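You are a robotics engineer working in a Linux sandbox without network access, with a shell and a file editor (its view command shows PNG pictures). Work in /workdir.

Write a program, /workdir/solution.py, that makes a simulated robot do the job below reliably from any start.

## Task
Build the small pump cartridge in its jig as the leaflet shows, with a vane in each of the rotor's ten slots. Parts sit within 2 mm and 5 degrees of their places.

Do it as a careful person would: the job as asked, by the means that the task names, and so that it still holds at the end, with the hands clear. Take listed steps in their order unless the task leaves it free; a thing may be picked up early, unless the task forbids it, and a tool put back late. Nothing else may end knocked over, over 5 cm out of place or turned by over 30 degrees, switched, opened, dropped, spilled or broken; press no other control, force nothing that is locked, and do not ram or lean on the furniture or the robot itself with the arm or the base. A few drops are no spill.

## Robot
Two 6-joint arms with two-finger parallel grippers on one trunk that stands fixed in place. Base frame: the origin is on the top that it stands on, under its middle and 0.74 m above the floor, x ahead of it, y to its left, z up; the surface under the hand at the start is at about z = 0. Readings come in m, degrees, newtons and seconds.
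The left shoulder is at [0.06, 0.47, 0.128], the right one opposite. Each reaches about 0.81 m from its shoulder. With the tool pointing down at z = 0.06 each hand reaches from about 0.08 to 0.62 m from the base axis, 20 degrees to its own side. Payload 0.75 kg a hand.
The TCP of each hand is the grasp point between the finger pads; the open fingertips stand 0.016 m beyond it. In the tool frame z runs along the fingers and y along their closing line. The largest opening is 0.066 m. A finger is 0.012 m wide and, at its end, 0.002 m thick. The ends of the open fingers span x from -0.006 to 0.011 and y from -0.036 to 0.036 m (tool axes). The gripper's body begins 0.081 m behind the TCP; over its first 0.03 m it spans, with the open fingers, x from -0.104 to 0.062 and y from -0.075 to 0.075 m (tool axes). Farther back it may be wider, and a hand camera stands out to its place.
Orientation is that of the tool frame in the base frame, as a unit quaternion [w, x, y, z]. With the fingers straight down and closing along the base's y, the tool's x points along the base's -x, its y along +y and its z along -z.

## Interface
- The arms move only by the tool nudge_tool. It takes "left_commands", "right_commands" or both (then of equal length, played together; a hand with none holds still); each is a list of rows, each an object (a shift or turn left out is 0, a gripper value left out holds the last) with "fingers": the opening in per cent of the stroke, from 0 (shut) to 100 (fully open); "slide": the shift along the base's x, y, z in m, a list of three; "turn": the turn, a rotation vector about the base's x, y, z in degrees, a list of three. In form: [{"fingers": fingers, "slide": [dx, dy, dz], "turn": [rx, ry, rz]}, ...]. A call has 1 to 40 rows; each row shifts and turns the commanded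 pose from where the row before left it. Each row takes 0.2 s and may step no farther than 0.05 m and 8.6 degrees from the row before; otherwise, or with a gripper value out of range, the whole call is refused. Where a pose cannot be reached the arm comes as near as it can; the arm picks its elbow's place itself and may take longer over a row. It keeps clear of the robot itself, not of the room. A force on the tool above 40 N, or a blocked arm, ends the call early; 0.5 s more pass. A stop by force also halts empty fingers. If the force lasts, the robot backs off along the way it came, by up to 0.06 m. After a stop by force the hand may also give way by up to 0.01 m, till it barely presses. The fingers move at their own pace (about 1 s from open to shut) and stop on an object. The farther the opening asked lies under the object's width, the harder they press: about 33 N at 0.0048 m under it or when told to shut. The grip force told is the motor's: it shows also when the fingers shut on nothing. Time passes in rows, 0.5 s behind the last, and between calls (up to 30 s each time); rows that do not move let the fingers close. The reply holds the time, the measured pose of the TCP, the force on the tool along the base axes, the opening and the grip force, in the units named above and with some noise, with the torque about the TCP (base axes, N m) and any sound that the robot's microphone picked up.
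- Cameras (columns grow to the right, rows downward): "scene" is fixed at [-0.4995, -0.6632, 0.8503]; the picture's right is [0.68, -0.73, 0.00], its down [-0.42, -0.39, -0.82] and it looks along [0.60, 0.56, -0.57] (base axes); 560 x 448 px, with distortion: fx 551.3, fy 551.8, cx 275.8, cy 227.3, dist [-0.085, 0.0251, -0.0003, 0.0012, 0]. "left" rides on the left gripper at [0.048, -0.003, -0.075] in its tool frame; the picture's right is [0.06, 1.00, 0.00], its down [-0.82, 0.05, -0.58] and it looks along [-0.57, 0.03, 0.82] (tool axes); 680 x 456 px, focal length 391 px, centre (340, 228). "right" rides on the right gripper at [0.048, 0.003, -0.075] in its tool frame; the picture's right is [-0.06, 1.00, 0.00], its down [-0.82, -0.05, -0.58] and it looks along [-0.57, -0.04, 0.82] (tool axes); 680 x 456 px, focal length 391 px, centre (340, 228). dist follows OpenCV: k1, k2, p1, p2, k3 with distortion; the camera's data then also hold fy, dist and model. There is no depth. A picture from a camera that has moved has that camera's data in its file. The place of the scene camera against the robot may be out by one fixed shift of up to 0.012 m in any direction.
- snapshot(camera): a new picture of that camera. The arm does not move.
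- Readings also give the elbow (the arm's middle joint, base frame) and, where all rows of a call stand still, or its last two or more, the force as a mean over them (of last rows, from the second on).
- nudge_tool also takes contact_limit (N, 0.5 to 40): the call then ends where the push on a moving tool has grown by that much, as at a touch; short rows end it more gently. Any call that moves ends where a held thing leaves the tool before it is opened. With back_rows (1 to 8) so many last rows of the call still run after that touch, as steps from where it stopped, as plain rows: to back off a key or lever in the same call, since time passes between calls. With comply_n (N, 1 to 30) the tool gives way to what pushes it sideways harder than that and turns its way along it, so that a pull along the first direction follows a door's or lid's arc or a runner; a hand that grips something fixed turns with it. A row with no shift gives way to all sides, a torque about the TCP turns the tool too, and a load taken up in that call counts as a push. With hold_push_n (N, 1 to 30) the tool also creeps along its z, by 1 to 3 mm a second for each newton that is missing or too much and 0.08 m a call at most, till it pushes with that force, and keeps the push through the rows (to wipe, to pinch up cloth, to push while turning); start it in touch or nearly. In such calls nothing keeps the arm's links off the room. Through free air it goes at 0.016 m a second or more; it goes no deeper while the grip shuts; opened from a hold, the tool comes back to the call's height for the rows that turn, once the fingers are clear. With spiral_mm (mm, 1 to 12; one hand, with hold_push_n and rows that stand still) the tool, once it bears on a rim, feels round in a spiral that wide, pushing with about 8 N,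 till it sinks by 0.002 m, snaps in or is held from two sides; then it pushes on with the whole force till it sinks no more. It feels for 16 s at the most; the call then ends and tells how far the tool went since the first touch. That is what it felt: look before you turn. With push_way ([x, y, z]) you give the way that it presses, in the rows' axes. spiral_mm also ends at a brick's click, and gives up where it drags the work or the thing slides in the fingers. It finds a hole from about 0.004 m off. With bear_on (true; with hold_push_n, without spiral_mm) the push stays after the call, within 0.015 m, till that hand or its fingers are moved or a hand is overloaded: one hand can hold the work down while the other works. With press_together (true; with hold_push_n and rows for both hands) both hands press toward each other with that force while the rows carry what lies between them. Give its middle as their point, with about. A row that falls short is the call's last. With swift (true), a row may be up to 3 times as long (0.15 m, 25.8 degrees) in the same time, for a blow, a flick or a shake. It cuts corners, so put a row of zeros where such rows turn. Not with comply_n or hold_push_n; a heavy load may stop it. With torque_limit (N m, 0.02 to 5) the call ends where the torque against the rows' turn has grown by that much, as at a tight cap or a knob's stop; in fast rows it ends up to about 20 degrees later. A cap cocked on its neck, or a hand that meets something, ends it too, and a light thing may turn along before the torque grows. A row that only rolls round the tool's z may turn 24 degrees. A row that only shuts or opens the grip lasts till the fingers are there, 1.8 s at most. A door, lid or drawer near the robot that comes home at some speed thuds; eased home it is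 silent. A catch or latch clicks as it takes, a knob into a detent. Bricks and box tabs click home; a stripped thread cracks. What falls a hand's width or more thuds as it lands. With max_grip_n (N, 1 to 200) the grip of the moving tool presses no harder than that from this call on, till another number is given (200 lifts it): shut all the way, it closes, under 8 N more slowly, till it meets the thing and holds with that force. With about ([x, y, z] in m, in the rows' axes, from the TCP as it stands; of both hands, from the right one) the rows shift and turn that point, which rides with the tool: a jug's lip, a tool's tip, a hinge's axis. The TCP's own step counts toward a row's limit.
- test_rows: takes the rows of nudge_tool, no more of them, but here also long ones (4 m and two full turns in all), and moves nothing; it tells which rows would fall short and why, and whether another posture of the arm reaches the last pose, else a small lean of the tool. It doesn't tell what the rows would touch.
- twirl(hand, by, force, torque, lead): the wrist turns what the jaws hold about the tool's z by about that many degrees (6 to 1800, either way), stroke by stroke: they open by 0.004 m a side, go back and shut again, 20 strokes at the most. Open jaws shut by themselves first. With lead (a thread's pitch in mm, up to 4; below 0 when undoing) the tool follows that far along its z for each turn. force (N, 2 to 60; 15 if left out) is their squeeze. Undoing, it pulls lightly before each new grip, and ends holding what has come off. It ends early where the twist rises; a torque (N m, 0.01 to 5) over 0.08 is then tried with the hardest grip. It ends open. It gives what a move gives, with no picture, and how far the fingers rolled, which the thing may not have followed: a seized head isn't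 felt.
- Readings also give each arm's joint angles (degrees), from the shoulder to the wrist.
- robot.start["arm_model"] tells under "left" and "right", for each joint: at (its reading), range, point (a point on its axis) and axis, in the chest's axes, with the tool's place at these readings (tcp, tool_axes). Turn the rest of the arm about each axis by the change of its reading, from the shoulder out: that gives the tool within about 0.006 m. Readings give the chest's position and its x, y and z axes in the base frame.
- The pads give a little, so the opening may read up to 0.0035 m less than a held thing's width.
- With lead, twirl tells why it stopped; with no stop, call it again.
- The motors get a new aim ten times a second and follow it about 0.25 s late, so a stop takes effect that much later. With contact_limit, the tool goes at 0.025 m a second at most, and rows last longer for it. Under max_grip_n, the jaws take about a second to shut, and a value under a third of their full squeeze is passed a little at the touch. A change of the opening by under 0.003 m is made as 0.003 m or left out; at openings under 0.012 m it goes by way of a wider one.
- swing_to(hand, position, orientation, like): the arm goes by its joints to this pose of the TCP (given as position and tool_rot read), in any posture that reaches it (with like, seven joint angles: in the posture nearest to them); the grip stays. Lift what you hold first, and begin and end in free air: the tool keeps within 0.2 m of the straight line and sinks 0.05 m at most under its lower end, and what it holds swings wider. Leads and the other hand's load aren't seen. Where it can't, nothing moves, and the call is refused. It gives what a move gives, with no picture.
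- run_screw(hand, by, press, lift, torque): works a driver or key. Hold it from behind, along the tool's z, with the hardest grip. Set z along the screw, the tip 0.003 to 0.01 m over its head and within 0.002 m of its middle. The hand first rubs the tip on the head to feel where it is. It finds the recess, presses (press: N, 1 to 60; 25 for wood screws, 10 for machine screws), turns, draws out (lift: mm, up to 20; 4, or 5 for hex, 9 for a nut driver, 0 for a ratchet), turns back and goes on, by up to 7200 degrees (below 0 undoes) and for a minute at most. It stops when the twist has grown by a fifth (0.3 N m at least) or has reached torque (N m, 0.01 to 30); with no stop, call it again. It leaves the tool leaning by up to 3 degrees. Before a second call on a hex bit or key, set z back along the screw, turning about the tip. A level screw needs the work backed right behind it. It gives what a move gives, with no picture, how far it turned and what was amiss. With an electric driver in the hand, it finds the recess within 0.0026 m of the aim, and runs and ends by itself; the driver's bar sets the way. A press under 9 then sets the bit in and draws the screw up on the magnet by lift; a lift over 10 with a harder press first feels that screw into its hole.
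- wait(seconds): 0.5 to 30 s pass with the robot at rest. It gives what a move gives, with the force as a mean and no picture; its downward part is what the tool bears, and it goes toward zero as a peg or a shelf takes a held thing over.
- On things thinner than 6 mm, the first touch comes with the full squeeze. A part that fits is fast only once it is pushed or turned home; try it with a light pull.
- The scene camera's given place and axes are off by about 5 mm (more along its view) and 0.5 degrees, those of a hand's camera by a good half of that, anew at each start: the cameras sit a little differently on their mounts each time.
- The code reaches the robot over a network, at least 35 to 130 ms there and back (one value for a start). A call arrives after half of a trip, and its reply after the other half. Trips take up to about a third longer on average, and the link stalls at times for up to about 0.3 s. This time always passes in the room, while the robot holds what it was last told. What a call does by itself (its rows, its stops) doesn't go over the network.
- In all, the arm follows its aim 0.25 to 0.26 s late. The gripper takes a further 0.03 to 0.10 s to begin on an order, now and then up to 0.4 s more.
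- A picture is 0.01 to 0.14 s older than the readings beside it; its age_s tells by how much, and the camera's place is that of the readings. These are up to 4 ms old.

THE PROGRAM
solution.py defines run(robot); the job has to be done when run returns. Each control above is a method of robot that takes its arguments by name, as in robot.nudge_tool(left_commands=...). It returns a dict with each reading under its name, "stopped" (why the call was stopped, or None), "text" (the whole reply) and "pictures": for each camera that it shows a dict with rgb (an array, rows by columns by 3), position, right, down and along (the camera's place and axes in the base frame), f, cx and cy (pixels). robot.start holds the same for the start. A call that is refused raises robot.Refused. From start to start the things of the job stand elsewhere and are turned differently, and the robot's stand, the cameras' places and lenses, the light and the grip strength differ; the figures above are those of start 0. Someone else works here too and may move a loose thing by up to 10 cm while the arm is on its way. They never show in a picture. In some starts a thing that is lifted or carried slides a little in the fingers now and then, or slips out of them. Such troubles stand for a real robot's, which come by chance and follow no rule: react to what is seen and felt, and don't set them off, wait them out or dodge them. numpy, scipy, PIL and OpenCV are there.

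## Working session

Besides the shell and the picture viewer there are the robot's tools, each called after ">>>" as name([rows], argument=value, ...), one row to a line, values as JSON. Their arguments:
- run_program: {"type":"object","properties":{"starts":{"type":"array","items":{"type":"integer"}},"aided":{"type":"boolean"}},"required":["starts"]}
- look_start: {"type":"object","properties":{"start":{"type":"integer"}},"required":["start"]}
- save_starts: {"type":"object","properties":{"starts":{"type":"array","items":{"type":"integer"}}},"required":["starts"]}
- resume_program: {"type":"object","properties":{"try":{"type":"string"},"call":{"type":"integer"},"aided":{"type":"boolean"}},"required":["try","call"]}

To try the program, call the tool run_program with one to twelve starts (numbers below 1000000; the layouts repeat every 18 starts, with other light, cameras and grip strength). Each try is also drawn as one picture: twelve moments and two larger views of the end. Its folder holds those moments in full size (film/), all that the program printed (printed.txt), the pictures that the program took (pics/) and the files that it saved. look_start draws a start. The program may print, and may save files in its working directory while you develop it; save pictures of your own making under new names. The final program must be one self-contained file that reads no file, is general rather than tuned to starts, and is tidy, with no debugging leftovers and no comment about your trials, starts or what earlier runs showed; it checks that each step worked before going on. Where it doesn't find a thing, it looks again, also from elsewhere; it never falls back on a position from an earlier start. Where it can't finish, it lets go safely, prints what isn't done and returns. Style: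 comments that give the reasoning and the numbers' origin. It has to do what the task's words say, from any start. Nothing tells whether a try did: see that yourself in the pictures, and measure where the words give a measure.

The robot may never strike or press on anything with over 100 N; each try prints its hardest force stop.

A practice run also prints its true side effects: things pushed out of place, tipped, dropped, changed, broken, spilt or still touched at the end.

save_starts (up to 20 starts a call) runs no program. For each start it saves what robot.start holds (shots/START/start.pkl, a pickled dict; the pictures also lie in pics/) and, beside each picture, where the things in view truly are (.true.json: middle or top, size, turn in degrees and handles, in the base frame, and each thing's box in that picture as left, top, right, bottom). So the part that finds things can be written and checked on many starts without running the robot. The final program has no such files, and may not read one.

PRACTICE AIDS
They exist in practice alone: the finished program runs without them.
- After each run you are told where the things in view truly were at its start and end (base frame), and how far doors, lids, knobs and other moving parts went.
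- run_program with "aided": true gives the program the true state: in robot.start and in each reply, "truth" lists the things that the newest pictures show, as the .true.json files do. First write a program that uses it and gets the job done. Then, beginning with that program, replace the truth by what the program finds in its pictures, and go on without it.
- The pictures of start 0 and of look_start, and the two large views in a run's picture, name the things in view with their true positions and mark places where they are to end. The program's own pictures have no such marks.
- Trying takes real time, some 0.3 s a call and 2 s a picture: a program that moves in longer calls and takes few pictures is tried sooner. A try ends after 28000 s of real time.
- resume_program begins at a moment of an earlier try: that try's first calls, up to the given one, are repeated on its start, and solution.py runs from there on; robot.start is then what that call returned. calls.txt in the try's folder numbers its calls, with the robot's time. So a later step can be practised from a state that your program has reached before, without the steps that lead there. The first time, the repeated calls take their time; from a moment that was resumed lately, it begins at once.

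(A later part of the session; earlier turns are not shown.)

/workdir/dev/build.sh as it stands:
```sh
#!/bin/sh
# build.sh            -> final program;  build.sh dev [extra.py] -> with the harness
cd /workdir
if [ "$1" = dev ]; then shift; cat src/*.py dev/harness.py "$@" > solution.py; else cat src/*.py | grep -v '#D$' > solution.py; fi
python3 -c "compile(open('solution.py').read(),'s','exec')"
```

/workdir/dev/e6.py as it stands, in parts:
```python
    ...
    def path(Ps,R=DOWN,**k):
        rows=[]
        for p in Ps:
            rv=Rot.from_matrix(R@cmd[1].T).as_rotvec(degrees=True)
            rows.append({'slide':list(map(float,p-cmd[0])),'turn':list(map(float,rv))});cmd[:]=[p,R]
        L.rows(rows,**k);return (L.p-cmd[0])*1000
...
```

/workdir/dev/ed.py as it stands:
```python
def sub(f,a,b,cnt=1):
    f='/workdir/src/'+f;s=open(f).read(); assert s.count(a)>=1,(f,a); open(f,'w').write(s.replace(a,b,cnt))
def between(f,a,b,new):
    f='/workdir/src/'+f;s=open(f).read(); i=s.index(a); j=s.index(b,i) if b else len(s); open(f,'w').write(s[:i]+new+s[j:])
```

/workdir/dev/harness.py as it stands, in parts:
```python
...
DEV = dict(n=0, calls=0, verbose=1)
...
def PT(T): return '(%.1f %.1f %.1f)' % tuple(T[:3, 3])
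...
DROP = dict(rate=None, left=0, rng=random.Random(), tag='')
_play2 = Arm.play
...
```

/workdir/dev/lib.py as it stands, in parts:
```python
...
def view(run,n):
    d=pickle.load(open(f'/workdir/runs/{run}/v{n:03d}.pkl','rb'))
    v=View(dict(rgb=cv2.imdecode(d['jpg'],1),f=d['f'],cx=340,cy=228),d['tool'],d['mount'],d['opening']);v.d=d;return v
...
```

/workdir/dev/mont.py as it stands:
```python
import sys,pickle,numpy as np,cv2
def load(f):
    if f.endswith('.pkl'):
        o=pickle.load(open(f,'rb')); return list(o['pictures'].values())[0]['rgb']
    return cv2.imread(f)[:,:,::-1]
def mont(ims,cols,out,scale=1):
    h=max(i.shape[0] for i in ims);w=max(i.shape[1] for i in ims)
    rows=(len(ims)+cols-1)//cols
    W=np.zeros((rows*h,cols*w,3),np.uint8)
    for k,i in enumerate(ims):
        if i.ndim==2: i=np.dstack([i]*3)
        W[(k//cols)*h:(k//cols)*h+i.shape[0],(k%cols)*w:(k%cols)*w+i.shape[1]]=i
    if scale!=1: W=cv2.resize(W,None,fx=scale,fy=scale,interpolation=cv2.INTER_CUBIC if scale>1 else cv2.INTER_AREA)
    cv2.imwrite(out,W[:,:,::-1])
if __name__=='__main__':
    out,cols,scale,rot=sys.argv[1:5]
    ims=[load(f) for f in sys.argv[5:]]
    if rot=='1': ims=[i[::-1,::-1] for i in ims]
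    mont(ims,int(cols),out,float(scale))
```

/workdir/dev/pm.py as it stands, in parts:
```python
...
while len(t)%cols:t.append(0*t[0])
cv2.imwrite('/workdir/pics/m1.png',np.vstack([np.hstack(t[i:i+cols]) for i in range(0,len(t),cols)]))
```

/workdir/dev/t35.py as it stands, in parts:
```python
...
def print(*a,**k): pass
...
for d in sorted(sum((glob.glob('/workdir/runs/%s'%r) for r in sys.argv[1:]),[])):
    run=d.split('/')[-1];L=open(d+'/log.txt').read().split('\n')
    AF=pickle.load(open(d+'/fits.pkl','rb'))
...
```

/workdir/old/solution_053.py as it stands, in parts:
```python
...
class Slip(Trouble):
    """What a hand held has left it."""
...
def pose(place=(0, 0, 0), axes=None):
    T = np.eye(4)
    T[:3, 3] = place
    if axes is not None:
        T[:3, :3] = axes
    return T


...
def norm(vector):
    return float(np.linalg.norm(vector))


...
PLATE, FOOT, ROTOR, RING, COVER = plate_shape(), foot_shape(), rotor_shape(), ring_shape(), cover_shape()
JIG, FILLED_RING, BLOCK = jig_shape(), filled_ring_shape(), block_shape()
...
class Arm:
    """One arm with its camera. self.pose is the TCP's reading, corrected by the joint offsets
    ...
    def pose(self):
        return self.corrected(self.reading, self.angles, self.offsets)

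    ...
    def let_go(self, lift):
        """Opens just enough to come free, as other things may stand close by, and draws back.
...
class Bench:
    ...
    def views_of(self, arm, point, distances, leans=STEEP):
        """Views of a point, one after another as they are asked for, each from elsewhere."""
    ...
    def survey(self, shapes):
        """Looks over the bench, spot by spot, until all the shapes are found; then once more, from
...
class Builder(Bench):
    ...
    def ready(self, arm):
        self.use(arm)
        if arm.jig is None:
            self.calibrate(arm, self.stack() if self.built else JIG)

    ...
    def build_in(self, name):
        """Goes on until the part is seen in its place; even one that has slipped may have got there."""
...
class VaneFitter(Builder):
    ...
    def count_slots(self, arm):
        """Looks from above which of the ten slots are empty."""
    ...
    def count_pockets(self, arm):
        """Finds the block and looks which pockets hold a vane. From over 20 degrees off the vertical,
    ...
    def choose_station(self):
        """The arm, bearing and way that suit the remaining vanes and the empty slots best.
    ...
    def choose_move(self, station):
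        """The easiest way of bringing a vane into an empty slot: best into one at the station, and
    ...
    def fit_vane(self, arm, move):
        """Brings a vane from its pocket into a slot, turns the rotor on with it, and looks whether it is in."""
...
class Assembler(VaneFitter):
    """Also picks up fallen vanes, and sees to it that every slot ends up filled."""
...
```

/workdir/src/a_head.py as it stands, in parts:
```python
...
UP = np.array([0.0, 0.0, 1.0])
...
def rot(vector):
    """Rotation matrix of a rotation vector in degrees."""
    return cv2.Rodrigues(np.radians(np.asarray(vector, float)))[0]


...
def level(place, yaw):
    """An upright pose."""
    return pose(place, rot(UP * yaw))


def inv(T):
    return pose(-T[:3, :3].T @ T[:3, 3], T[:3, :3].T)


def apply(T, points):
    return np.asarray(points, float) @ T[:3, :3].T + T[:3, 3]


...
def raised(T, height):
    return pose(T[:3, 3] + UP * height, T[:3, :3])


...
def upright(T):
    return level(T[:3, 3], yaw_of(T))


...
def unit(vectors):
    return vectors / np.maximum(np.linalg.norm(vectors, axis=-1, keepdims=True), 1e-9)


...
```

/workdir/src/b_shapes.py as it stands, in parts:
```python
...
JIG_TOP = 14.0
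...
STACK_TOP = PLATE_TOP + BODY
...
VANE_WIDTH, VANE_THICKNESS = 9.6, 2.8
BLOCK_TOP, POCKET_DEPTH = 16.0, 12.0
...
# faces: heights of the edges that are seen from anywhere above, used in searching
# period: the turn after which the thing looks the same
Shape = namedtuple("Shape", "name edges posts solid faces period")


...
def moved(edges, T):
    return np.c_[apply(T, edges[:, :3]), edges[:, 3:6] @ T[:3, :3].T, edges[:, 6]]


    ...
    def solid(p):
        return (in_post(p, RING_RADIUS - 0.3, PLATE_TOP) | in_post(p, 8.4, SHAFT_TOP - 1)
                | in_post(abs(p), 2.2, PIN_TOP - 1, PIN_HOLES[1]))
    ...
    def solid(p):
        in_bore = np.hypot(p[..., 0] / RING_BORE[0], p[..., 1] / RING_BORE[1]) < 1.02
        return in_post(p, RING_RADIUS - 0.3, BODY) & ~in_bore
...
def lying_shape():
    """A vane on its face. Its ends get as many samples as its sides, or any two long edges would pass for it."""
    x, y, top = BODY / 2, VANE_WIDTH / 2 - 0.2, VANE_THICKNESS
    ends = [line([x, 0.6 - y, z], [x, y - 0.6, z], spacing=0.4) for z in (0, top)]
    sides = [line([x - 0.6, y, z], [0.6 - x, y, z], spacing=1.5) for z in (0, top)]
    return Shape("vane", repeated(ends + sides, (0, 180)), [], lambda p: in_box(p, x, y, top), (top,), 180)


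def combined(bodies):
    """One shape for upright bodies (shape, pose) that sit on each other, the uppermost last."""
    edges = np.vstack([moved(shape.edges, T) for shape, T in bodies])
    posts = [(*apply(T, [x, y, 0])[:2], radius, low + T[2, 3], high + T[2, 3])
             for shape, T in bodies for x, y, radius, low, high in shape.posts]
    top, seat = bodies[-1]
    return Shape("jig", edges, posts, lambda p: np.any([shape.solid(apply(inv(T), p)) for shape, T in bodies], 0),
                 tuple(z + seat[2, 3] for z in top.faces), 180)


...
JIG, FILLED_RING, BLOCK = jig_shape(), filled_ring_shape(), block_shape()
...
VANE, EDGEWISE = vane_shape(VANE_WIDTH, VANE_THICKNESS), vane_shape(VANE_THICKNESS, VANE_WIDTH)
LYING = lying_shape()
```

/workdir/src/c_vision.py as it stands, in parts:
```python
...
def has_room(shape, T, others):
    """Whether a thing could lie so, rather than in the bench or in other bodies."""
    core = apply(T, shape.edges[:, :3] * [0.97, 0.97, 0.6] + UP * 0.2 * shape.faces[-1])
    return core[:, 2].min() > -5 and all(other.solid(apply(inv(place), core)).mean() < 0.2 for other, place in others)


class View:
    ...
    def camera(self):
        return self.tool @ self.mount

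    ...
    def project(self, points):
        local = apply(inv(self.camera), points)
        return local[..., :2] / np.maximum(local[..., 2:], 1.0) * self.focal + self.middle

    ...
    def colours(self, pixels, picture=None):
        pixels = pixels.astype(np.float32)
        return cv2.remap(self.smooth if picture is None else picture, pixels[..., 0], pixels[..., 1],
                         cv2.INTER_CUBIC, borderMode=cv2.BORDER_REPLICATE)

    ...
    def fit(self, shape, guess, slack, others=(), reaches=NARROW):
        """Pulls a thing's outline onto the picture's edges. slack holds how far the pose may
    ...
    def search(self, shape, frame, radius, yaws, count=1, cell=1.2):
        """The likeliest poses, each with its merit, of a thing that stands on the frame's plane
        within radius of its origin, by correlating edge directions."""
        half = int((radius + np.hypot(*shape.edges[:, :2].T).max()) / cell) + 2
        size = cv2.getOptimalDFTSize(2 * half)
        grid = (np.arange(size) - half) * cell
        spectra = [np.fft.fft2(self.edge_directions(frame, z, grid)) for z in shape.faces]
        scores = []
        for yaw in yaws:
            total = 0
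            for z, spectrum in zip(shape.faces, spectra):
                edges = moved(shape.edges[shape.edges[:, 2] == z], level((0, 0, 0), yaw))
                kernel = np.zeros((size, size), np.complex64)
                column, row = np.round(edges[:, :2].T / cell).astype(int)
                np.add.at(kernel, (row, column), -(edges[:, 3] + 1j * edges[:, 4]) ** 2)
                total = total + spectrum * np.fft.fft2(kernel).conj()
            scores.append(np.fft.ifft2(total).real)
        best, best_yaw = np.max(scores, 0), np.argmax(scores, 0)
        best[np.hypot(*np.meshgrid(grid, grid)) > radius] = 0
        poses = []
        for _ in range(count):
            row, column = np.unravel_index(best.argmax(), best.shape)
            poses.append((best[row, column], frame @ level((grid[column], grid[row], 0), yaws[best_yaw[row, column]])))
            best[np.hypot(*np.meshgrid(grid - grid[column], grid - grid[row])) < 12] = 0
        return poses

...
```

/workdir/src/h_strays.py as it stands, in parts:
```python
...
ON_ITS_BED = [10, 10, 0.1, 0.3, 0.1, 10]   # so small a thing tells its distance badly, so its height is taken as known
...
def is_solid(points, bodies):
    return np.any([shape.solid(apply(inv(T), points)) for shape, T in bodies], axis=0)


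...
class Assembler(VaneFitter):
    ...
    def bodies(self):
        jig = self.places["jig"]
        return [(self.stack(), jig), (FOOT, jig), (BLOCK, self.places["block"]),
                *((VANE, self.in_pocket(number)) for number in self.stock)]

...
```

```bash
cd /workdir; grep -H -A1 '^DROP vane' runs/*/log.txt | grep 'DROP\|TRUTH' | sed 's|runs/||; s|/log.txt||' | cut -c1-130 | head -70; cat dev/x13.py; cat dev/x7.py; cat dev/lib.py | head -50
```

```text
S=STARTNO
def vanes(robot,b):
    T=robot.snapshot(camera=b.active.side).get('truth',[])
    pl=[t for t in T if 'plate' in t['name'] or 'ring' in t['name']]
    for t in T:
        if 'rotor' in t['name'] or 'plate' in t['name'] or 'ring' in t['name']: print('TRUTH',t['name'],t['centre'],t['yaw'],t['tilt'])
    c=np.array([t for t in T if 'rotor' in t['name']][0]['centre'])
    print('TRUTH vanes',[(round(bearing(np.array(t['centre'])-c),1),round(1000*norm((np.array(t['centre'])-c)[:2]),1),t['tilt'],t['centre'][2]) for t in T if t['name']=='small vane'])
def run(robot):
    try:
        fix_start(robot,S)
        b=Assembler(robot);load_state(b,'/workdir/runs/042_start%d/vaned.pkl'%S);b.active.play([])
        vanes(robot,b)
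        b.set_rotor();vanes(robot,b)
        for off in (8,-5,12,3.5,-3):
            Assembler.turn_due=property(lambda self,off=off:wrap(90+off-self.turned,SLOT_PITCH))
            print('ROTOR goal',off)
            b.set_rotor();vanes(robot,b)
    except Exception: print(traceback.format_exc())

_bi,_fv,_sv=Assembler.build_in,Assembler.fit_vanes,Assembler.survey
def _build_in(self,name):
    DEV['b']=self;_bi(self,name)
    if name=='ring': self.active.play([]);save_state(self,'ringed')
    if name=='cover': self.active.play([]);save_state(self,'covered')
def _fit_vanes(self): _fv(self);self.active.play([]);save_state(self,'vaned')
def _survey(self,shapes):
    DEV['b']=self;DEV['verbose']=0;_sv(self,shapes);DEV['verbose']=1;print({k:P(v) for k,v in self.places.items() if 'base' not in k})
Assembler.build_in,Assembler.fit_vanes,Assembler.survey=_build_in,_fit_vanes,_survey
_run=run
def run(robot):
    try: _run(robot);print('DONE time',DEV['b'].active.reply['time_s'],time.process_time())
    except Exception: print(traceback.format_exc())
"""offline helpers: loads the src files into one namespace"""
import sys,glob,pickle,time; sys.path.insert(0,'/workdir/dev')
for _f in sorted(glob.glob('/workdir/src/[a-y]_*.py')): exec(compile(open(_f).read(),_f,'exec'))
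from mont import mont
np.set_printoptions(linewidth=200,suppress=True,precision=2)
def rd(r,h):
    w,x,y,z=r[h+'_tool_rot'];return pose(np.array(r[h+'_position'])*1000,Rotation.from_quat([x,y,z,w]).as_matrix())
def nominal(h):
    s=1 if h=='left' else -1
    al=unit(np.array([-.5738,.0345*s,.8183]));ri=np.array([.06*s,.9982,0]);ri=unit(ri-al*(ri@al))
    return pose([47.6,-2.9*s,-75.7],np.array([ri,np.cross(al,ri),al]).T)
def overlay(v,items,s=2,box=None,rot180=True):
    L=[it if isinstance(it,np.ndarray) else (v.outline(it[0],it[1],it[2] if len(it)>2 else ())[1]) for it in items]
    uv=np.vstack(L+[np.zeros((0,2))])
    if box is None and len(uv): lo=np.maximum(uv.min(0)-12,0).astype(int);hi=np.minimum(uv.max(0)+12,[679,455]).astype(int)
    else: box=box or (0,0,680,456);lo,hi=np.array(box[:2]),np.array(box[2:])
    im=cv2.resize(v.rgb[lo[1]:hi[1],lo[0]:hi[0]].astype(np.uint8),None,fx=s,fy=s,interpolation=cv2.INTER_CUBIC).copy()
    for k,u_ in enumerate(L):
        for u in u_: cv2.circle(im,tuple(np.round(((u-lo+.5)*s-.5)*16).astype(int)),10 if s<3 else 14,[(255,0,0),(0,255,0),(255,255,0),(255,0,255),(0,255,255)][k%5],-1,cv2.LINE_AA,4)
    return im[::-1,::-1].copy() if rot180 else im
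SH={s.name:s for s in(JIG,ROTOR,RING,COVER,BLOCK,VANE)}
def view(run,n):
    d=pickle.load(open(f'/workdir/runs/{run}/v{n:03d}.pkl','rb'))
    v=View(dict(rgb=cv2.imdecode(d['jpg'],1),f=d['f'],cx=340,cy=228),d['tool'],d['mount'],d['opening']);v.d=d;return v
def fits(run,n): return [(SH.get(f[1]),*f[2:]) for f in pickle.load(open(f'/workdir/runs/{run}/fits.pkl','rb')) if f[0]==n]
def PT(T): return '(%.1f %.1f %.1f)' % tuple(T[:3, 3])
def P(T): return '(%.1f %.1f %.1f y%.1f t%.1f)' % (*T[:3, 3], yaw_of(T), tilt_of(T))
```

```bash
cd /workdir; grep -l '^DROP' runs/*/log.txt | sed 's|runs/||; s|/log.txt||' | tr '\n' ' '; echo; grep -H '^TRUTH small vane\|^DROP.*vane' runs/*/log.txt | sed 's|runs/||; s|/log.txt||' | cut -c1-120 | head -60; cat dev/x10.py; cat dev/x9.py; ls runs/052_start187 | grep -v '^v[0-9]'; ls shots | tr '\n' ' '
```

```text
025_start36 025_start37 025_start38 025_start39 025_start41 025_start42 025_start43 025_start46 025_start47 025_start50 025_start52 

def run(robot):
    b=Assembler(robot);a=b.arms[1];b.use(a)
    for p,d,yaw in (((610,-70,195),170,10),((600,-70,180),130,20),((590,-70,180),115,25)):
        for lean in (-30,-40,-50,-60,-70):
            T=a.aimed_at(np.array(p,float),d,yaw,lean)
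            if a.strain(T)<1e9: break
        else: print('none');continue
        a.go(T,opening=66);a.look()
    a.go(pose([300,-100,200],pointing_down(0)))
    for yaw in (19,64,109,154,-26):
        for lean in (-20,-30,-10):
            T=a.aimed_at(np.array([193,-118,30.]),135,yaw,lean)
            if a.strain(T)<1e9 and T[2,3]>60: a.travel(T);a.look();break

def run(robot):
    b=Assembler(robot)
    try:
        DEV['verbose']=0
        b.survey([JIG,ROTOR,RING,COVER,BLOCK]);print({k:P(v) for k,v in b.places.items()})
        DEV['verbose']=1
        for name in PARTS:
            DROP.update(rate=1/12,left=1,tag=name)
            try: b.build_in(name)
            except Trouble as e: print('The end:',e);break
        print('DONE time',b.active.reply['time_s'],time.process_time())
    except Exception:
        print(traceback.format_exc())
calls.txt
covered.pkl
film
film.png
fits.pkl
log.txt
moves.txt
pics
printed.txt
ringed.pkl
solution.py
vaned.pkl
0 1 10 100 102 11 110 12 13 133 135 137 138 14 15 16 17 2 3 4 40 5 6 7 8 9 95 
```

```bash
cd /workdir; cat > dev/x16.py <<'E'

# drop survey: every vane is let go somewhere on its way; views and truth are saved
class Proxy:
    def __init__(s,r): s.r=r;s.start=r.start;s.Refused=r.Refused
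    def nudge_tool(s,**k):
        if 'inject' in DEV:
            rows=next(iter(k.values()));rows[min(DEV.pop('inject'),len(rows)-1)]['fingers']=20.0
        return s.r.nudge_tool(**k)
    def snapshot(s,**k):
        r=s.r.snapshot(**k);DEV['truth']=r.get('truth',[]);return r
def _drop_play(self, twists, opening=None, rest=1):
    if self.holding and self.holding<4 and opening is None and DROP['left'] > 0 and len(twists):
        DROP['t']-=len(twists)
        if DROP['t']<0:
            n=len(twists)+DROP['t'];DROP['left']-=1;DEV['inject']=n;self.holding=0.0
            _play2(self,list(twists[:n+3]),None,2)
            print('DROP vane',PT(self.pose),'jig',PT(self.jig))
            raise Slip('it slipped out of the fingers')
    return _play2(self, twists, opening, rest)
Arm.play=_drop_play
def odd(): return [t for t in DEV['truth'] if t['name']=='small vane' and (t['tilt']>12 or not (0.019<t['centre'][2]<0.023 or abs(t['centre'][2]-.049)<.002))]
def run(robot):
    try:
        b=Assembler(Proxy(robot));DEV['verbose']=0
        b.survey([JIG,ROTOR,RING,COVER,BLOCK]);b.build_in('rotor');b.build_in('ring');b.count_slots(b.active)
        st=b.choose_station();b.ready(st.arm);b.count_pockets(st.arm);st=b.choose_station();arm=st.arm;b.ready(arm)
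        known=[];recs=[]
        for k in range(10):
            if not b.stock: break
            DROP.update(left=1,t=DROP['rng'].randrange(5,38))
            try: b.fit_vane(arm,b.choose_move(st))
            except Slip: pass
            except Trouble as e: print('trouble',e);b.active.let_go(40);break
            else: continue
            point=arm.pose[:3,3]*[1,1,0];arm.let_go(40);ns=[];new=None
            def fresh():
                return [t for t in odd() if all(norm(np.array(t['centre'])-c)>0.003 for c in known)]
            for v in b.views_of(arm,point,(220,250)):
                ns.append((v.n,odd()));new=new or fresh()
            if new:
                t=new[0];known+= [np.array(t['centre']) for t in new];print('TRUTH',{k:v for k,v in t.items() if k!='box'})
                for v in b.views_of(arm,np.array(t['centre'])*1000+[0,0,arm.jig[2,3]],(160,160)): ns.append((v.n,odd()))
            else: print('TRUTH none')
            recs.append(dict(point=point,views=ns,truth=new[0] if new else None,places=dict(b.places),stock=set(b.stock),built={k:v[1] for k,v in b.built.items()},all=DEV['truth']))
            pickle.dump(recs,open('drops.pkl','wb'))
        print('DONE')
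    except Exception: print(traceback.format_exc())
E
sh dev/build.sh dev dev/x16.py
```

```text
(no output)
```

>>> run_program(starts=[0,2,5,7,9,12,13,15], aided=true)

```text
start 0: the program ran to its end; ended at 783 s after 426 calls; force stops 0; side effects: none; picture: runs/055_start0/film.png
truly, at the start (base frame, m): slotted rotor middle [0.333, 0.179, 0.017], turned 109.0 degrees; small cam ring middle [0.122, 0.123, 0.017], turned 135.0 degrees; inlet cover middle [0.39, 0.047, 0.014], turned 22.0 degrees; small vane middle [0.156, -0.067, 0.021], turned 19.0 degrees; small vane middle [0.166, -0.096, 0.021], turned 19.0 degrees; small vane middle [0.175, -0.124, 0.021], turned 19.0 degrees; small vane middle [0.185, -0.152, 0.021], turned 19.0 degrees; small vane middle [0.195, -0.181, 0.021], turned 19.0 degrees; small vane middle [0.192, -0.055, 0.021], turned 19.0 degrees; small vane middle [0.201, -0.083, 0.021], turned 19.0 degrees; small vane middle [0.211, -0.112, 0.021], turned 19.0 degrees; small vane middle [0.221, -0.14, 0.021], turned 19.0 degrees; small vane middle [0.231, -0.168, 0.021], turned 19.0 degrees; outlet plate middle [0.27, 0.05, 0.041], turned -90.0 degrees; leaflet middle [0.573, 0.087, 0.133], turned -91.0 degrees; vane block middle [0.193, -0.118, 0.008], turned -71.0 degrees
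truly, at the end (base frame, m): slotted rotor middle [0.27, 0.05, 0.049], turned 163.0 degrees; small cam ring middle [0.271, 0.05, 0.049], turned -89.0 degrees; inlet cover middle [0.39, 0.047, 0.014], turned 22.0 degrees; small vane middle [0.084, -0.092, 0.001], turned -175.0 degrees; small vane middle [0.289, -0.122, 0.001], turned 100.0 degrees; small vane middle [0.217, -0.04, 0.001], turned 10.0 degrees; small vane middle [0.27, -0.085, 0.001], turned -104.0 degrees; small vane middle [0.206, -0.174, 0.017], turned 22.0 degrees; small vane middle [0.195, -0.051, 0.021], turned 18.0 degrees; small vane middle [0.19, -0.113, 0.017], turned -96.0 degrees; small vane middle [0.214, -0.108, 0.021], turned 19.0 degrees; small vane middle [0.223, -0.137, 0.021], turned 17.0 degrees; small vane middle [0.231, -0.164, 0.021], turned 18.0 degrees; vane block middle [0.195, -0.114, 0.008], turned -72.0 degrees; outlet plate middle [0.27, 0.05, 0.041], turned -89.0 degrees; leaflet middle [0.573, 0.087, 0.133], turned -91.0 degrees

start 2: the program ran to its end; ended at 815 s after 400 calls; force stops 0; side effects: none; picture: runs/055_start2/film.png
truly, at the start (base frame, m): slotted rotor middle [0.063, 0.178, 0.017], turned 92.0 degrees; small cam ring middle [0.438, 0.478, 0.017], turned 107.0 degrees; inlet cover middle [0.279, 0.34, 0.014], turned -89.0 degrees; small vane middle [0.29, 0.046, 0.021], turned -1.0 degrees; small vane middle [0.289, 0.016, 0.021], turned -1.0 degrees; small vane middle [0.289, -0.014, 0.021], turned -1.0 degrees; small vane middle [0.288, -0.044, 0.021], turned -1.0 degrees; small vane middle [0.287, -0.074, 0.021], turned -1.0 degrees; small vane middle [0.328, 0.045, 0.021], turned -1.0 degrees; small vane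 middle [0.327, 0.015, 0.021], turned -1.0 degrees; small vane middle [0.327, -0.015, 0.021], turned -1.0 degrees; small vane middle [0.326, -0.045, 0.021], turned -1.0 degrees; small vane middle [0.325, -0.075, 0.021], turned -1.0 degrees; vane block middle [0.308, -0.015, 0.008], turned -91.0 degrees; outlet plate middle [0.27, 0.15, 0.041], turned -90.0 degrees; leaflet middle [0.525, 0.127, 0.133], turned -105.0 degrees
truly, at the end (base frame, m): slotted rotor middle [0.27, 0.15, 0.049], turned 88.0 degrees; small cam ring middle [0.27, 0.15, 0.049], turned 90.0 degrees; inlet cover middle [0.279, 0.34, 0.014], turned -89.0 degrees; small vane middle [0.219, 0.242, 0.001], turned -131.0 degrees; small vane middle [0.29, 0.015, 0.033], turned 18.0 degrees; small vane middle [0.304, 0.133, 0.068], turned -90.0 degrees; small vane middle [0.296, -0.001, 0.017], turned -127.0 degrees; small vane middle [0.287, -0.072, 0.021], turned 0.0 degrees; small vane middle [0.359, 0.038, 0.001], turned -47.0 degrees; small vane middle [0.249, 0.064, 0.001], turned -34.0 degrees; small vane middle [0.362, -0.004, 0.001], turned 89.0 degrees; small vane middle [0.389, 0.057, 0.001], turned -111.0 degrees; small vane middle [0.276, 0.167, 0.071], turned 163.0 degrees; outlet plate middle [0.27, 0.15, 0.041], turned -90.0 degrees; vane block middle [0.306, -0.012, 0.008], turned -90.0 degrees; leaflet middle [0.525, 0.127, 0.133], turned -105.0 degrees

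start 5: the program ran to its end; ended at 841 s after 429 calls; force stops 0; side effects: none; picture: runs/055_start5/film.png
truly, at the start (base frame, m): slotted rotor middle [0.04, 0.198, 0.017], turned -147.0 degrees; small cam ring middle [0.302, 0.461, 0.017], turned -63.0 degrees; inlet cover middle [0.293, 0.291, 0.014], turned 155.0 degrees; small vane middle [0.205, -0.033, 0.021], turned 23.0 degrees; small vane middle [0.216, -0.06, 0.021], turned 23.0 degrees; small vane middle [0.228, -0.088, 0.021], turned 23.0 degrees; small vane middle [0.24, -0.116, 0.021], turned 23.0 degrees; small vane middle [0.251, -0.143, 0.021], turned 23.0 degrees; small vane middle [0.24, -0.018, 0.021], turned 23.0 degrees; small vane middle [0.251, -0.045, 0.021], turned 23.0 degrees; small vane middle [0.263, -0.073, 0.021], turned 23.0 degrees; small vane middle [0.275, -0.101, 0.021], turned 23.0 degrees; small vane middle [0.286, -0.128, 0.021], turned 23.0 degrees; outlet plate middle [0.27, 0.15, 0.041], turned -90.0 degrees; vane block middle [0.245, -0.08, 0.008], turned -67.0 degrees; leaflet middle [0.535, 0.079, 0.133], turned -71.0 degrees
truly, at the end (base frame, m): slotted rotor middle [0.27, 0.15, 0.049], turned -168.0 degrees; small cam ring middle [0.27, 0.15, 0.049], turned -94.0 degrees; inlet cover middle [0.293, 0.291, 0.014], turned 155.0 degrees; small vane middle [0.256, 0.045, 0.001], turned 132.0 degrees; small vane middle [0.231, -0.019, 0.021], turned -63.0 degrees; small vane middle [0.226, -0.105, 0.017], turned 9.0 degrees; small vane middle [0.211, -0.092, 0.017], turned -177.0 degrees; small vane middle [0.251, -0.145, 0.021], turned 24.0 degrees; small vane middle [0.301, -0.067, 0.001], turned 66.0 degrees; small vane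 middle [0.211, 0.023, 0.001], turned -88.0 degrees; small vane middle [0.233, -0.065, 0.017], turned 84.0 degrees; small vane middle [0.266, -0.115, 0.017], turned -63.0 degrees; vane block middle [0.244, -0.083, 0.008], turned -66.0 degrees; outlet plate middle [0.27, 0.15, 0.041], turned -94.0 degrees; leaflet middle [0.535, 0.079, 0.133], turned -71.0 degrees

start 7: the program ran to its end; ended at 795 s after 452 calls; force stops 0; side effects: none; picture: runs/055_start7/film.png
truly, at the start (base frame, m): slotted rotor middle [0.146, 0.233, 0.017], turned 161.0 degrees; small cam ring middle [0.365, 0.338, 0.017], turned 65.0 degrees; inlet cover middle [0.388, 0.067, 0.014], turned 162.0 degrees; small vane middle [0.148, 0.102, 0.021], turned -25.0 degrees; small vane middle [0.135, 0.075, 0.021], turned -25.0 degrees; small vane middle [0.122, 0.047, 0.021], turned -25.0 degrees; small vane middle [0.11, 0.02, 0.021], turned -25.0 degrees; small vane middle [0.097, -0.007, 0.021], turned -25.0 degrees; small vane middle [0.182, 0.086, 0.021], turned -25.0 degrees; small vane middle [0.17, 0.059, 0.021], turned -25.0 degrees; small vane middle [0.157, 0.031, 0.021], turned -25.0 degrees; small vane middle [0.144, 0.004, 0.021], turned -25.0 degrees; small vane middle [0.132, -0.023, 0.021], turned -25.0 degrees; outlet plate middle [0.27, 0.15, 0.041], turned -90.0 degrees; vane block middle [0.14, 0.039, 0.008], turned -115.0 degrees; leaflet middle [0.56, 0.144, 0.133], turned -90.0 degrees
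truly, at the end (base frame, m): slotted rotor middle [0.27, 0.15, 0.049], turned 162.0 degrees; small cam ring middle [0.27, 0.15, 0.049], turned 90.0 degrees; inlet cover middle [0.388, 0.067, 0.014], turned 162.0 degrees; small vane middle [0.31, 0.071, 0.001], turned -109.0 degrees; small vane middle [0.244, 0.065, 0.001], turned -81.0 degrees; small vane middle [0.204, -0.067, 0.001], turned 148.0 degrees; small vane middle [0.083, 0.084, 0.001], turned -67.0 degrees; small vane middle [0.248, 0.078, 0.001], turned -92.0 degrees; small vane middle [0.256, 0.122, 0.071], turned -92.0 degrees; small vane middle [0.252, 0.103, 0.016], turned -97.0 degrees; small vane middle [0.255, 0.123, 0.068], turned -92.0 degrees; small vane middle [0.256, 0.056, 0.007], turned 101.0 degrees; small vane middle [0.29, 0.123, 0.068], turned -92.0 degrees; outlet plate middle [0.27, 0.15, 0.041], turned -90.0 degrees; vane block middle [0.139, 0.038, 0.008], turned -114.0 degrees; leaflet middle [0.56, 0.144, 0.133], turned -90.0 degrees

start 9: the program ran to its end; ended at 928 s after 494 calls; force stops 0; side effects: none; picture: runs/055_start9/film.png
truly, at the start (base frame, m): slotted rotor middle [0.401, 0.178, 0.017], turned 77.0 degrees; small cam ring middle [0.341, 0.398, 0.017], turned -104.0 degrees; inlet cover middle [0.102, 0.22, 0.014], turned -139.0 degrees; small vane middle [0.285, -0.112, 0.021], turned 21.0 degrees; small vane middle [0.296, -0.14, 0.021], turned 21.0 degrees; outlet plate middle [0.27, 0.15, 0.041], turned -90.0 degrees; vane block middle [0.257, -0.091, 0.008], turned -69.0 degrees; leaflet middle [0.599, 0.046, 0.133], turned -88.0 degrees; box of nitrile gloves middle [0.62, -0.38, 0.033], turned -98.0 degrees
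truly, at the end (base frame, m): slotted rotor middle [0.27, 0.15, 0.049], turned -90.0 degrees; small cam ring middle [0.27, 0.15, 0.049], turned -90.0 degrees; inlet cover middle [0.102, 0.22, 0.014], turned -139.0 degrees; small vane middle [0.203, -0.079, 0.001], turned -148.0 degrees; small vane middle [0.252, 0.111, 0.068], turned -81.0 degrees; small vane middle [0.226, -0.035, 0.017], turned 45.0 degrees; small vane middle [0.278, 0.032, 0.001], turned -177.0 degrees; small vane middle [0.285, -0.129, 0.017], turned -71.0 degrees; small vane middle [0.293, -0.031, 0.001], turned 105.0 degrees; small vane middle [0.25, 0.001, 0.001], turned -56.0 degrees; small vane middle [0.271, -0.092, 0.017], turned 138.0 degrees; small vane middle [0.309, 0.02, 0.001], turned 23.0 degrees; small vane middle [0.326, -0.018, 0.001], turned -153.0 degrees; vane block middle [0.258, -0.089, 0.008], turned -68.0 degrees; outlet plate middle [0.27, 0.15, 0.041], turned -90.0 degrees; leaflet middle [0.599, 0.046, 0.133], turned -88.0 degrees

start 12: the program ran to its end; ended at 906 s after 491 calls; force stops 2, the hardest at 48 N; side effects: none; picture: runs/055_start12/film.png
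truly, at the start (base frame, m): slotted rotor middle [0.263, 0.272, 0.017], turned 156.0 degrees; small cam ring middle [0.093, 0.148, 0.017], turned 167.0 degrees; inlet cover middle [0.387, 0.082, 0.014], turned -99.0 degrees; small vane middle [0.257, -0.024, 0.021], turned -31.0 degrees; small vane middle [0.241, -0.05, 0.021], turned -31.0 degrees; small vane middle [0.226, -0.076, 0.021], turned -31.0 degrees; small vane middle [0.21, -0.101, 0.021], turned -31.0 degrees; small vane middle [0.194, -0.127, 0.021], turned -31.0 degrees; small vane middle [0.289, -0.044, 0.021], turned -31.0 degrees; small vane middle [0.274, -0.07, 0.021], turned -31.0 degrees; small vane middle [0.258, -0.095, 0.021], turned -31.0 degrees; small vane middle [0.242, -0.121, 0.021], turned -31.0 degrees; small vane middle [0.227, -0.147, 0.021], turned -31.0 degrees; vane block middle [0.242, -0.086, 0.008], turned -121.0 degrees; outlet plate middle [0.27, 0.15, 0.041], turned -90.0 degrees; leaflet middle [0.584, 0.142, 0.133], turned -84.0 degrees
truly, at the end (base frame, m): slotted rotor middle [0.27, 0.15, 0.049], turned 89.0 degrees; small cam ring middle [0.27, 0.15, 0.049], turned 90.0 degrees; inlet cover middle [0.387, 0.082, 0.014], turned -99.0 degrees; small vane middle [0.255, 0.123, 0.068], turned -91.0 degrees; small vane middle [0.313, -0.061, 0.01], turned 60.0 degrees; small vane middle [0.24, -0.087, 0.017], turned -134.0 degrees; small vane middle [0.257, 0.055, 0.001], turned 147.0 degrees; small vane middle [0.139, -0.213, 0.001], turned -166.0 degrees; small vane middle [0.324, -0.081, 0.001], turned -133.0 degrees; small vane middle [0.289, 0.068, 0.001], turned -83.0 degrees; small vane middle [0.35, -0.091, 0.006], turned -44.0 degrees; small vane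 middle [0.323, -0.138, 0.001], turned -52.0 degrees; small vane middle [0.262, 0.132, 0.069], turned -98.0 degrees; outlet plate middle [0.27, 0.15, 0.041], turned -91.0 degrees; vane block middle [0.239, -0.089, 0.008], turned -121.0 degrees; leaflet middle [0.584, 0.142, 0.133], turned -84.0 degrees

start 13: the program ran to its end; ended at 878 s after 442 calls; force stops 0; side effects: none; picture: runs/055_start13/film.png
truly, at the start (base frame, m): slotted rotor middle [0.091, 0.081, 0.017], turned -116.0 degrees; small cam ring middle [0.251, 0.24, 0.017], turned 156.0 degrees; inlet cover middle [0.457, 0.316, 0.014], turned -124.0 degrees; small vane middle [0.242, -0.114, 0.021], turned -1.0 degrees; small vane middle [0.242, -0.144, 0.021], turned -1.0 degrees; small vane middle [0.241, -0.174, 0.021], turned -1.0 degrees; small vane middle [0.241, -0.204, 0.021], turned -1.0 degrees; small vane middle [0.24, -0.234, 0.021], turned -1.0 degrees; small vane middle [0.28, -0.115, 0.021], turned -1.0 degrees; small vane middle [0.28, -0.145, 0.021], turned -1.0 degrees; small vane middle [0.279, -0.175, 0.021], turned -1.0 degrees; small vane middle [0.279, -0.205, 0.021], turned -1.0 degrees; small vane middle [0.278, -0.235, 0.021], turned -1.0 degrees; outlet plate middle [0.27, 0.05, 0.041], turned -90.0 degrees; leaflet middle [0.496, -0.128, 0.133], turned -97.0 degrees; vane block middle [0.26, -0.174, 0.008], turned -91.0 degrees
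truly, at the end (base frame, m): slotted rotor middle [0.27, 0.05, 0.049], turned -91.0 degrees; small cam ring middle [0.27, 0.05, 0.049], turned 89.0 degrees; inlet cover middle [0.457, 0.316, 0.014], turned -124.0 degrees; small vane middle [0.247, -0.122, 0.017], turned 0.0 degrees; small vane middle [0.256, 0.034, 0.067], turned -126.0 degrees; small vane middle [0.214, -0.162, 0.001], turned 13.0 degrees; small vane middle [0.395, -0.111, 0.001], turned -173.0 degrees; small vane middle [0.234, -0.221, 0.017], turned 14.0 degrees; small vane middle [0.25, -0.051, 0.001], turned -121.0 degrees; small vane middle [0.344, -0.038, 0.001], turned -105.0 degrees; small vane middle [0.28, -0.173, 0.021], turned -1.0 degrees; small vane middle [0.278, -0.041, 0.005], turned -81.0 degrees; small vane middle [0.322, -0.132, 0.001], turned -93.0 degrees; outlet plate middle [0.27, 0.05, 0.041], turned -91.0 degrees; vane block middle [0.261, -0.173, 0.008], turned -91.0 degrees; leaflet middle [0.496, -0.128, 0.133], turned -97.0 degrees

start 15: the program ran to its end; ended at 878 s after 464 calls; force stops 0; side effects: none; picture: runs/055_start15/film.png
truly, at the start (base frame, m): slotted rotor middle [0.128, 0.049, 0.017], turned 19.0 degrees; small cam ring middle [0.226, 0.189, 0.017], turned 147.0 degrees; inlet cover middle [0.414, 0.302, 0.014], turned -167.0 degrees; small vane middle [0.335, -0.133, 0.021], turned 19.0 degrees; small vane middle [0.345, -0.161, 0.021], turned 19.0 degrees; small vane middle [0.355, -0.189, 0.021], turned 19.0 degrees; small vane middle [0.351, -0.063, 0.021], turned 19.0 degrees; small vane middle [0.361, -0.092, 0.021], turned 19.0 degrees; small vane middle [0.371, -0.12, 0.021], turned 19.0 degrees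; small vane middle [0.381, -0.148, 0.021], turned 19.0 degrees; small vane middle [0.391, -0.177, 0.021], turned 19.0 degrees; outlet plate middle [0.27, 0.05, 0.041], turned -90.0 degrees; vane block middle [0.353, -0.126, 0.008], turned -71.0 degrees; leaflet middle [0.548, -0.064, 0.133], turned -91.0 degrees; box of nitrile gloves middle [0.62, -0.48, 0.033], turned -98.0 degrees
truly, at the end (base frame, m): slotted rotor middle [0.27, 0.05, 0.049], turned 21.0 degrees; small cam ring middle [0.27, 0.05, 0.049], turned 91.0 degrees; inlet cover middle [0.414, 0.302, 0.014], turned -167.0 degrees; small vane middle [0.299, -0.039, 0.001], turned 94.0 degrees; small vane middle [0.307, -0.053, 0.001], turned -78.0 degrees; small vane middle [0.302, -0.045, 0.004], turned -22.0 degrees; small vane middle [0.335, -0.033, 0.001], turned 116.0 degrees; small vane middle [0.366, -0.153, 0.017], turned -102.0 degrees; small vane middle [0.256, 0.021, 0.068], turned 94.0 degrees; small vane middle [0.276, -0.033, 0.001], turned 116.0 degrees; small vane middle [0.287, -0.168, 0.005], turned 94.0 degrees; small vane middle [0.383, -0.147, 0.021], turned 20.0 degrees; small vane middle [0.275, 0.025, 0.083], turned 91.0 degrees; outlet plate middle [0.27, 0.05, 0.041], turned -89.0 degrees; vane block middle [0.355, -0.125, 0.008], turned -70.0 degrees; leaflet middle [0.548, -0.064, 0.133], turned -91.0 degrees
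```

```bash
cd /workdir
grep -h '^TRUTH' runs/055_start15/log.txt | head -2 | cut -c1-400; cd dev; cat > t41.py <<'E'
from lib import *
import os
n=0;odd=[]
for d in sorted(glob.glob('/workdir/runs/055_*')):
    for r in pickle.load(open(d+'/drops.pkl','rb')):
        t=r['truth']
        if t is None: continue
        z=t['centre'][2]*1000
        flat=abs(t['tilt']-90)<4 and min(abs(z-b-1.4) for b in (0,14,16,66))<1.2
        if not flat: odd.append((os.path.basename(d),r['views'][-1][0],r['views'][-2][0]));print(os.path.basename(d)[4:],[v[0] for v in r['views']],np.round(np.array(t['centre'])*1000),t['yaw'],t['tilt'],'dist %.0f'%norm((np.array(t['centre'])*1000-r['point'])[:2]))
        n+=1
print(n,len(odd))
ims=[]
for run,a,b in odd:
    im=cv2.resize(view(run,a).rgb[40:260,230:450].astype(np.uint8)[::-1,::-1],None,fx=1.1,fy=1.1);cv2.putText(im,'%s %d'%(run[9:],a),(4,16),0,.55,(255,0,255),2);ims.append(im)
mont(ims,6,'/workdir/pics/m1.png')
E
python3 t41.py
```

```text
TRUTH {'name': 'small vane', 'centre': [0.365, -0.153, 0.017], 'size': [0.01, 0.003, 0.034], 'yaw': -101.0, 'tilt': 90, 'foot_top_z': [0.016, 0.019]}
TRUTH {'name': 'small vane', 'centre': [0.287, -0.168, 0.005], 'size': [0.01, 0.003, 0.034], 'yaw': 94.0, 'tilt': 90, 'foot_top_z': [0.0, 0.01]}
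start0 [48, 49, 50, 51] [ 225. -168.   28.] 19.0 22 dist 10
start0 [74, 75, 76, 77] [ 200. -161.   33.] 22.0 0 dist 45
start12 [46, 47, 48, 49] [273. 123.  83.] -92.0 0 dist 8
start12 [61, 62, 63, 64] [240. -86.  21.] -132.0 90 dist 15
start12 [76, 77, 78, 79] [313. -61.  10.] 60.0 122 dist 45
start12 [86, 87, 88, 89] [262. 132.  69.] -98.0 90 dist 17
start13 [83, 84, 85, 86] [278. -41.   5.] -81.0 90 dist 61
start15 [45, 46, 47, 48] [ 287. -168.    5.] 94.0 90 dist 185
start15 [70, 71, 72, 73] [302. -46.   4.] -21.0 90 dist 65
start15 [83, 84, 85, 86] [275.  25.  83.] 91.0 0 dist 13
start2 [44, 45, 46, 47] [357.  -4.   9.] 89.0 61 dist 23
start2 [54, 55, 56, 57] [290.  14.  33.] 18.0 0 dist 9
start2 [74, 75, 76, 77] [276. 167.  71.] 163.0 73 dist 7
start5 [50, 51, 52, 53] [233. -18.  21.] -62.0 90 dist 29
start7 [58, 59, 60, 61] [256.  56.   7.] 101.0 97 dist 61
start7 [71, 72, 73, 74] [275. 123.  83.] -91.0 0 dist 7
start7 [81, 82, 83, 84] [256. 122.  71.] -92.0 89 dist 18
71 17
```

View /workdir/pics/m1.png

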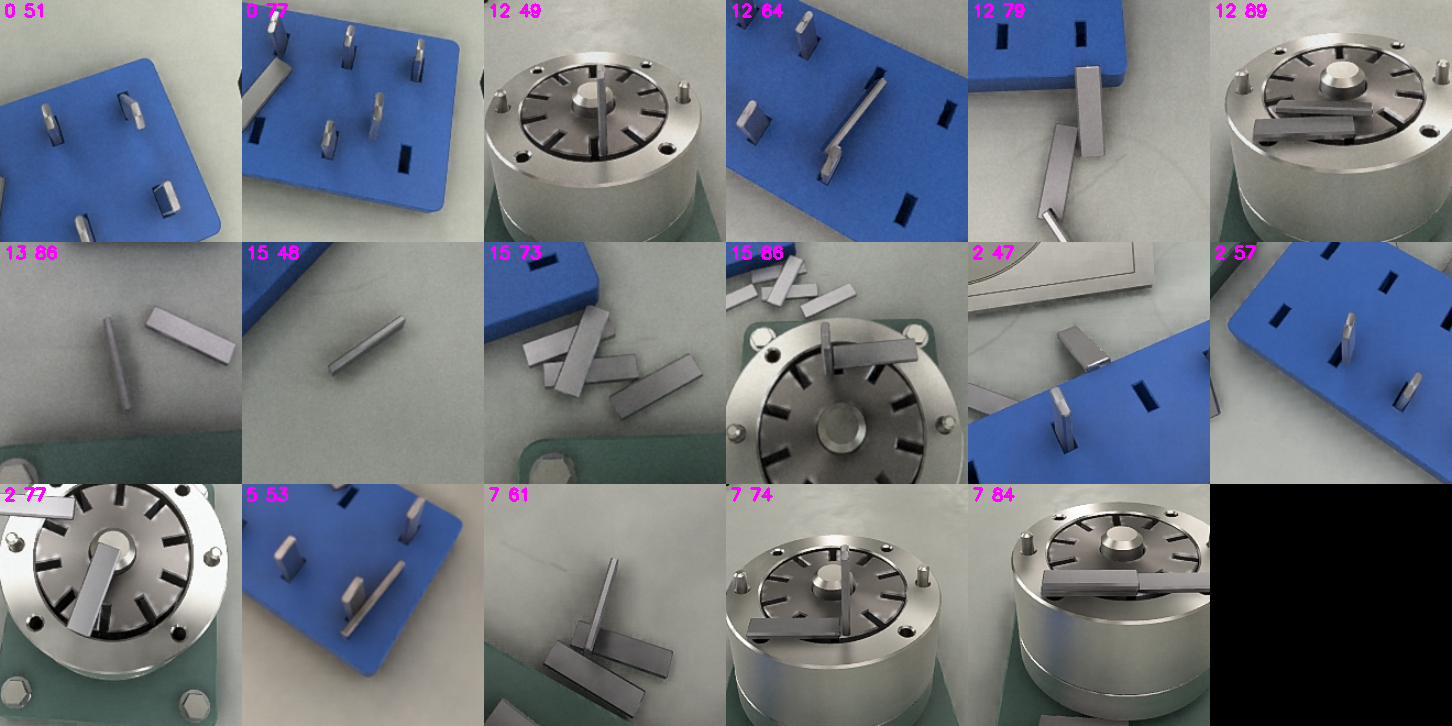

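```bash
cd /workdir; cat dev/ed.py; grep -n '#D' src/h_strays.py | cut -c1-150; cat > dev/e.py <<'E'
from ed import *
sub('c_vision.py','''        scores = []
        for yaw in yaws:''','''        eye, scores = apply(inv(frame), self.camera[:3, 3]), []
        for yaw in yaws:''')
sub('c_vision.py','''                np.add.at(kernel, (row, column), -(edges[:, 3] + 1j * edges[:, 4]) ** 2)
''','''                ways = edges[:, 3:5] - edges[:, 5:6] * eye[:2] / (eye[2] - z)   # a rising edge runs away from the eye
                np.add.at(kernel, (row, column), -(unit(ways) @ [1, 1j]) ** 2)
''')
sub('b_shapes.py','''def combined(bodies):''','''def propped_shape(turn, period):
    """A vane turned up from lying on its face. Its samples are put at whole mm of height, to be searched there."""
    T = pose(axes=rot(turn)) @ pose(-UP * VANE_THICKNESS / 2)
    T = raised(T, -apply(T, LYING.edges[:, :3])[:, 2].min())
    edges = moved(LYING.edges, T)
    edges[:, 2] = np.round(edges[:, 2])
    return Shape("vane", edges, [], lambda p: LYING.solid(apply(inv(T), p)), np.unique(edges[:, 2]), period)


def combined(bodies):''')
sub('b_shapes.py','''LYING = lying_shape()
''','''LYING = lying_shape()
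# A fallen vane may also stand on its edge or its end, or lean on the shaft, the jig's foot or the block.
PROPPED = [propped_shape([90, 0, 0], 180), propped_shape([0, 90, 0], 180),
           propped_shape([0, 16, 0], 360), propped_shape([0, 32, 0], 360)]
''')
E
cd dev; python3 e.py; cat > t42.py <<'E'
from lib import *
import os,multiprocessing as mp
cv2.setNumThreads(1)
S={s.name:s for s in (ROTOR,FILLED_RING,COVER)}
SHAPES=[LYING]+PROPPED;NM=['flat','edge','end','l16','l32']
def cell(r):
    b=Assembler.__new__(Assembler);b.places=r['places'];b.stock=r['stock'];b.built={k:(S[k],v) for k,v in r['built'].items()};return b
def cands(b,v,point):
    jig, block, others = upright(b.places["jig"]), upright(b.places["block"]), b.bodies()
    bench = level((*point[:2], jig[2, 3]), 0);out=[]
    beds = (raised(jig, STACK_TOP), 46), (raised(jig, JIG_TOP), 80), (raised(block, BLOCK_TOP), 80), (bench, 170)
    for k,shape in enumerate(SHAPES):
        for bed,radius in beds:
            for rank,(m,guess) in enumerate(v.search(shape,bed,radius,np.arange(0,shape.period,7.5 if k else 6),4,1.0)):
                if (bed is bench or is_solid(apply(guess,-2*UP),others)) and has_room(shape,guess,others):
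                    s=v.fit(shape,guess,[10,10,.5,2,5,10] if k else ON_ITS_BED,others)
                    P_=shape.edges[:,:3];col=np.median(v.colours(v.project(apply(s.pose,(P_+P_.mean(0))/2))[None])[0],0)
                    out.append((k,s.pose,s.score,s.seen,col.min()/col.max(),rank))
    return out
def job(a):
    run,i,r=a;b=cell(r);res=[]
    for n,T in r['views']:
        t=time.time();res.append((n,cands(b,view(run,n),r['point']),time.time()-t))
    return run,i,res
if __name__=='__main__':
    J=[(os.path.basename(d),i,r) for d in sorted(glob.glob('/workdir/runs/055_*')) for i,r in enumerate(pickle.load(open(d+'/drops.pkl','rb')))]
    t=time.time();print(job(J[0])[2][0][2],len(J),os.cpu_count(),flush=True)
    with mp.Pool(min(8,os.cpu_count())) as p: R=p.map(job,J,1)
    pickle.dump(R,open('/tmp/c42.pkl','wb'));print(time.time()-t)
E
OMP_NUM_THREADS=1 OPENBLAS_NUM_THREADS=1 timeout 570 python3 t42.py; nproc
```

```text
def sub(f,a,b,cnt=1):
    f='/workdir/src/'+f;s=open(f).read(); assert s.count(a)>=1,(f,a); open(f,'w').write(s.replace(a,b,cnt))
def between(f,a,b,new):
    f='/workdir/src/'+f;s=open(f).read(); i=s.index(a); j=s.index(b,i) if b else len(s); open(f,'w').write(s[:i]+new+s[j:])
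66:                    print('STRAY?', P(sighting.pose), sighting.score)  #D
92:            print('touched', twist_to(lying @ grasp, arm.pose), arm.force)  #D
115:        print('CLEAR', arm.side, P(spot), cost, awkwardness(arm, lying, grasp))  #D
135:            print('RESCUE', arm.side, P(end), self.cost(arm, end @ FLAT_GRASP, EDGE_OPENING), number, side, self.tipped_cost(arm, number, side))  
163:            print('STATION', station.arm.side, station[1:])  #D
182:                print('EMPTY', len(self.empty))  #D
13.911839962005615 79 2
2
```

```bash
cd /workdir; pkill -f t42.py; cat > dev/e.py <<'E'
from ed import *
sub('c_vision.py','shape.edges[shape.edges[:, 2] == z]','shape.edges[abs(shape.edges[:, 2] - z) <= shape.layer]')
sub('b_shapes.py','''# period: the turn after which the thing looks the same
Shape = namedtuple("Shape", "name edges posts solid faces period")''','''# period: the turn after which the thing looks the same
# layer: how far from one of those heights an edge may lie and still be searched there
Shape = namedtuple("Shape", "name edges posts solid faces period layer", defaults=[0.0])''')
between('b_shapes.py','def propped_shape','def combined','''def propped_shape(turn, period):
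    """A vane turned up from lying on its face."""
    T = pose(axes=rot(turn)) @ pose(-UP * VANE_THICKNESS / 2)
    heights = apply(T, LYING.edges[:, :3])[:, 2]
    T, top = raised(T, -heights.min()), np.ptp(heights)
    faces, step = np.linspace(0, top, int(top / 3) + 2, retstep=True)
    return Shape("vane", moved(LYING.edges, T), [], lambda p: LYING.solid(apply(inv(T), p)), faces, period, step / 2)


''')
E
cd dev; python3 e.py; sed -i 's/np.arange(0,shape.period,7.5 if k else 6),4,1.0)/np.arange(0,shape.period,9 if k else 6),4,1.3 if k else 1.0)/' t42.py; export OMP_NUM_THREADS=1 OPENBLAS_NUM_THREADS=1; timeout 900 python3 t42.py
```

```text
5.106528997421265 79 2
Still running in the background as job /tmp/bash_jobs.1000/24f6944c020f (pid 20034).
```

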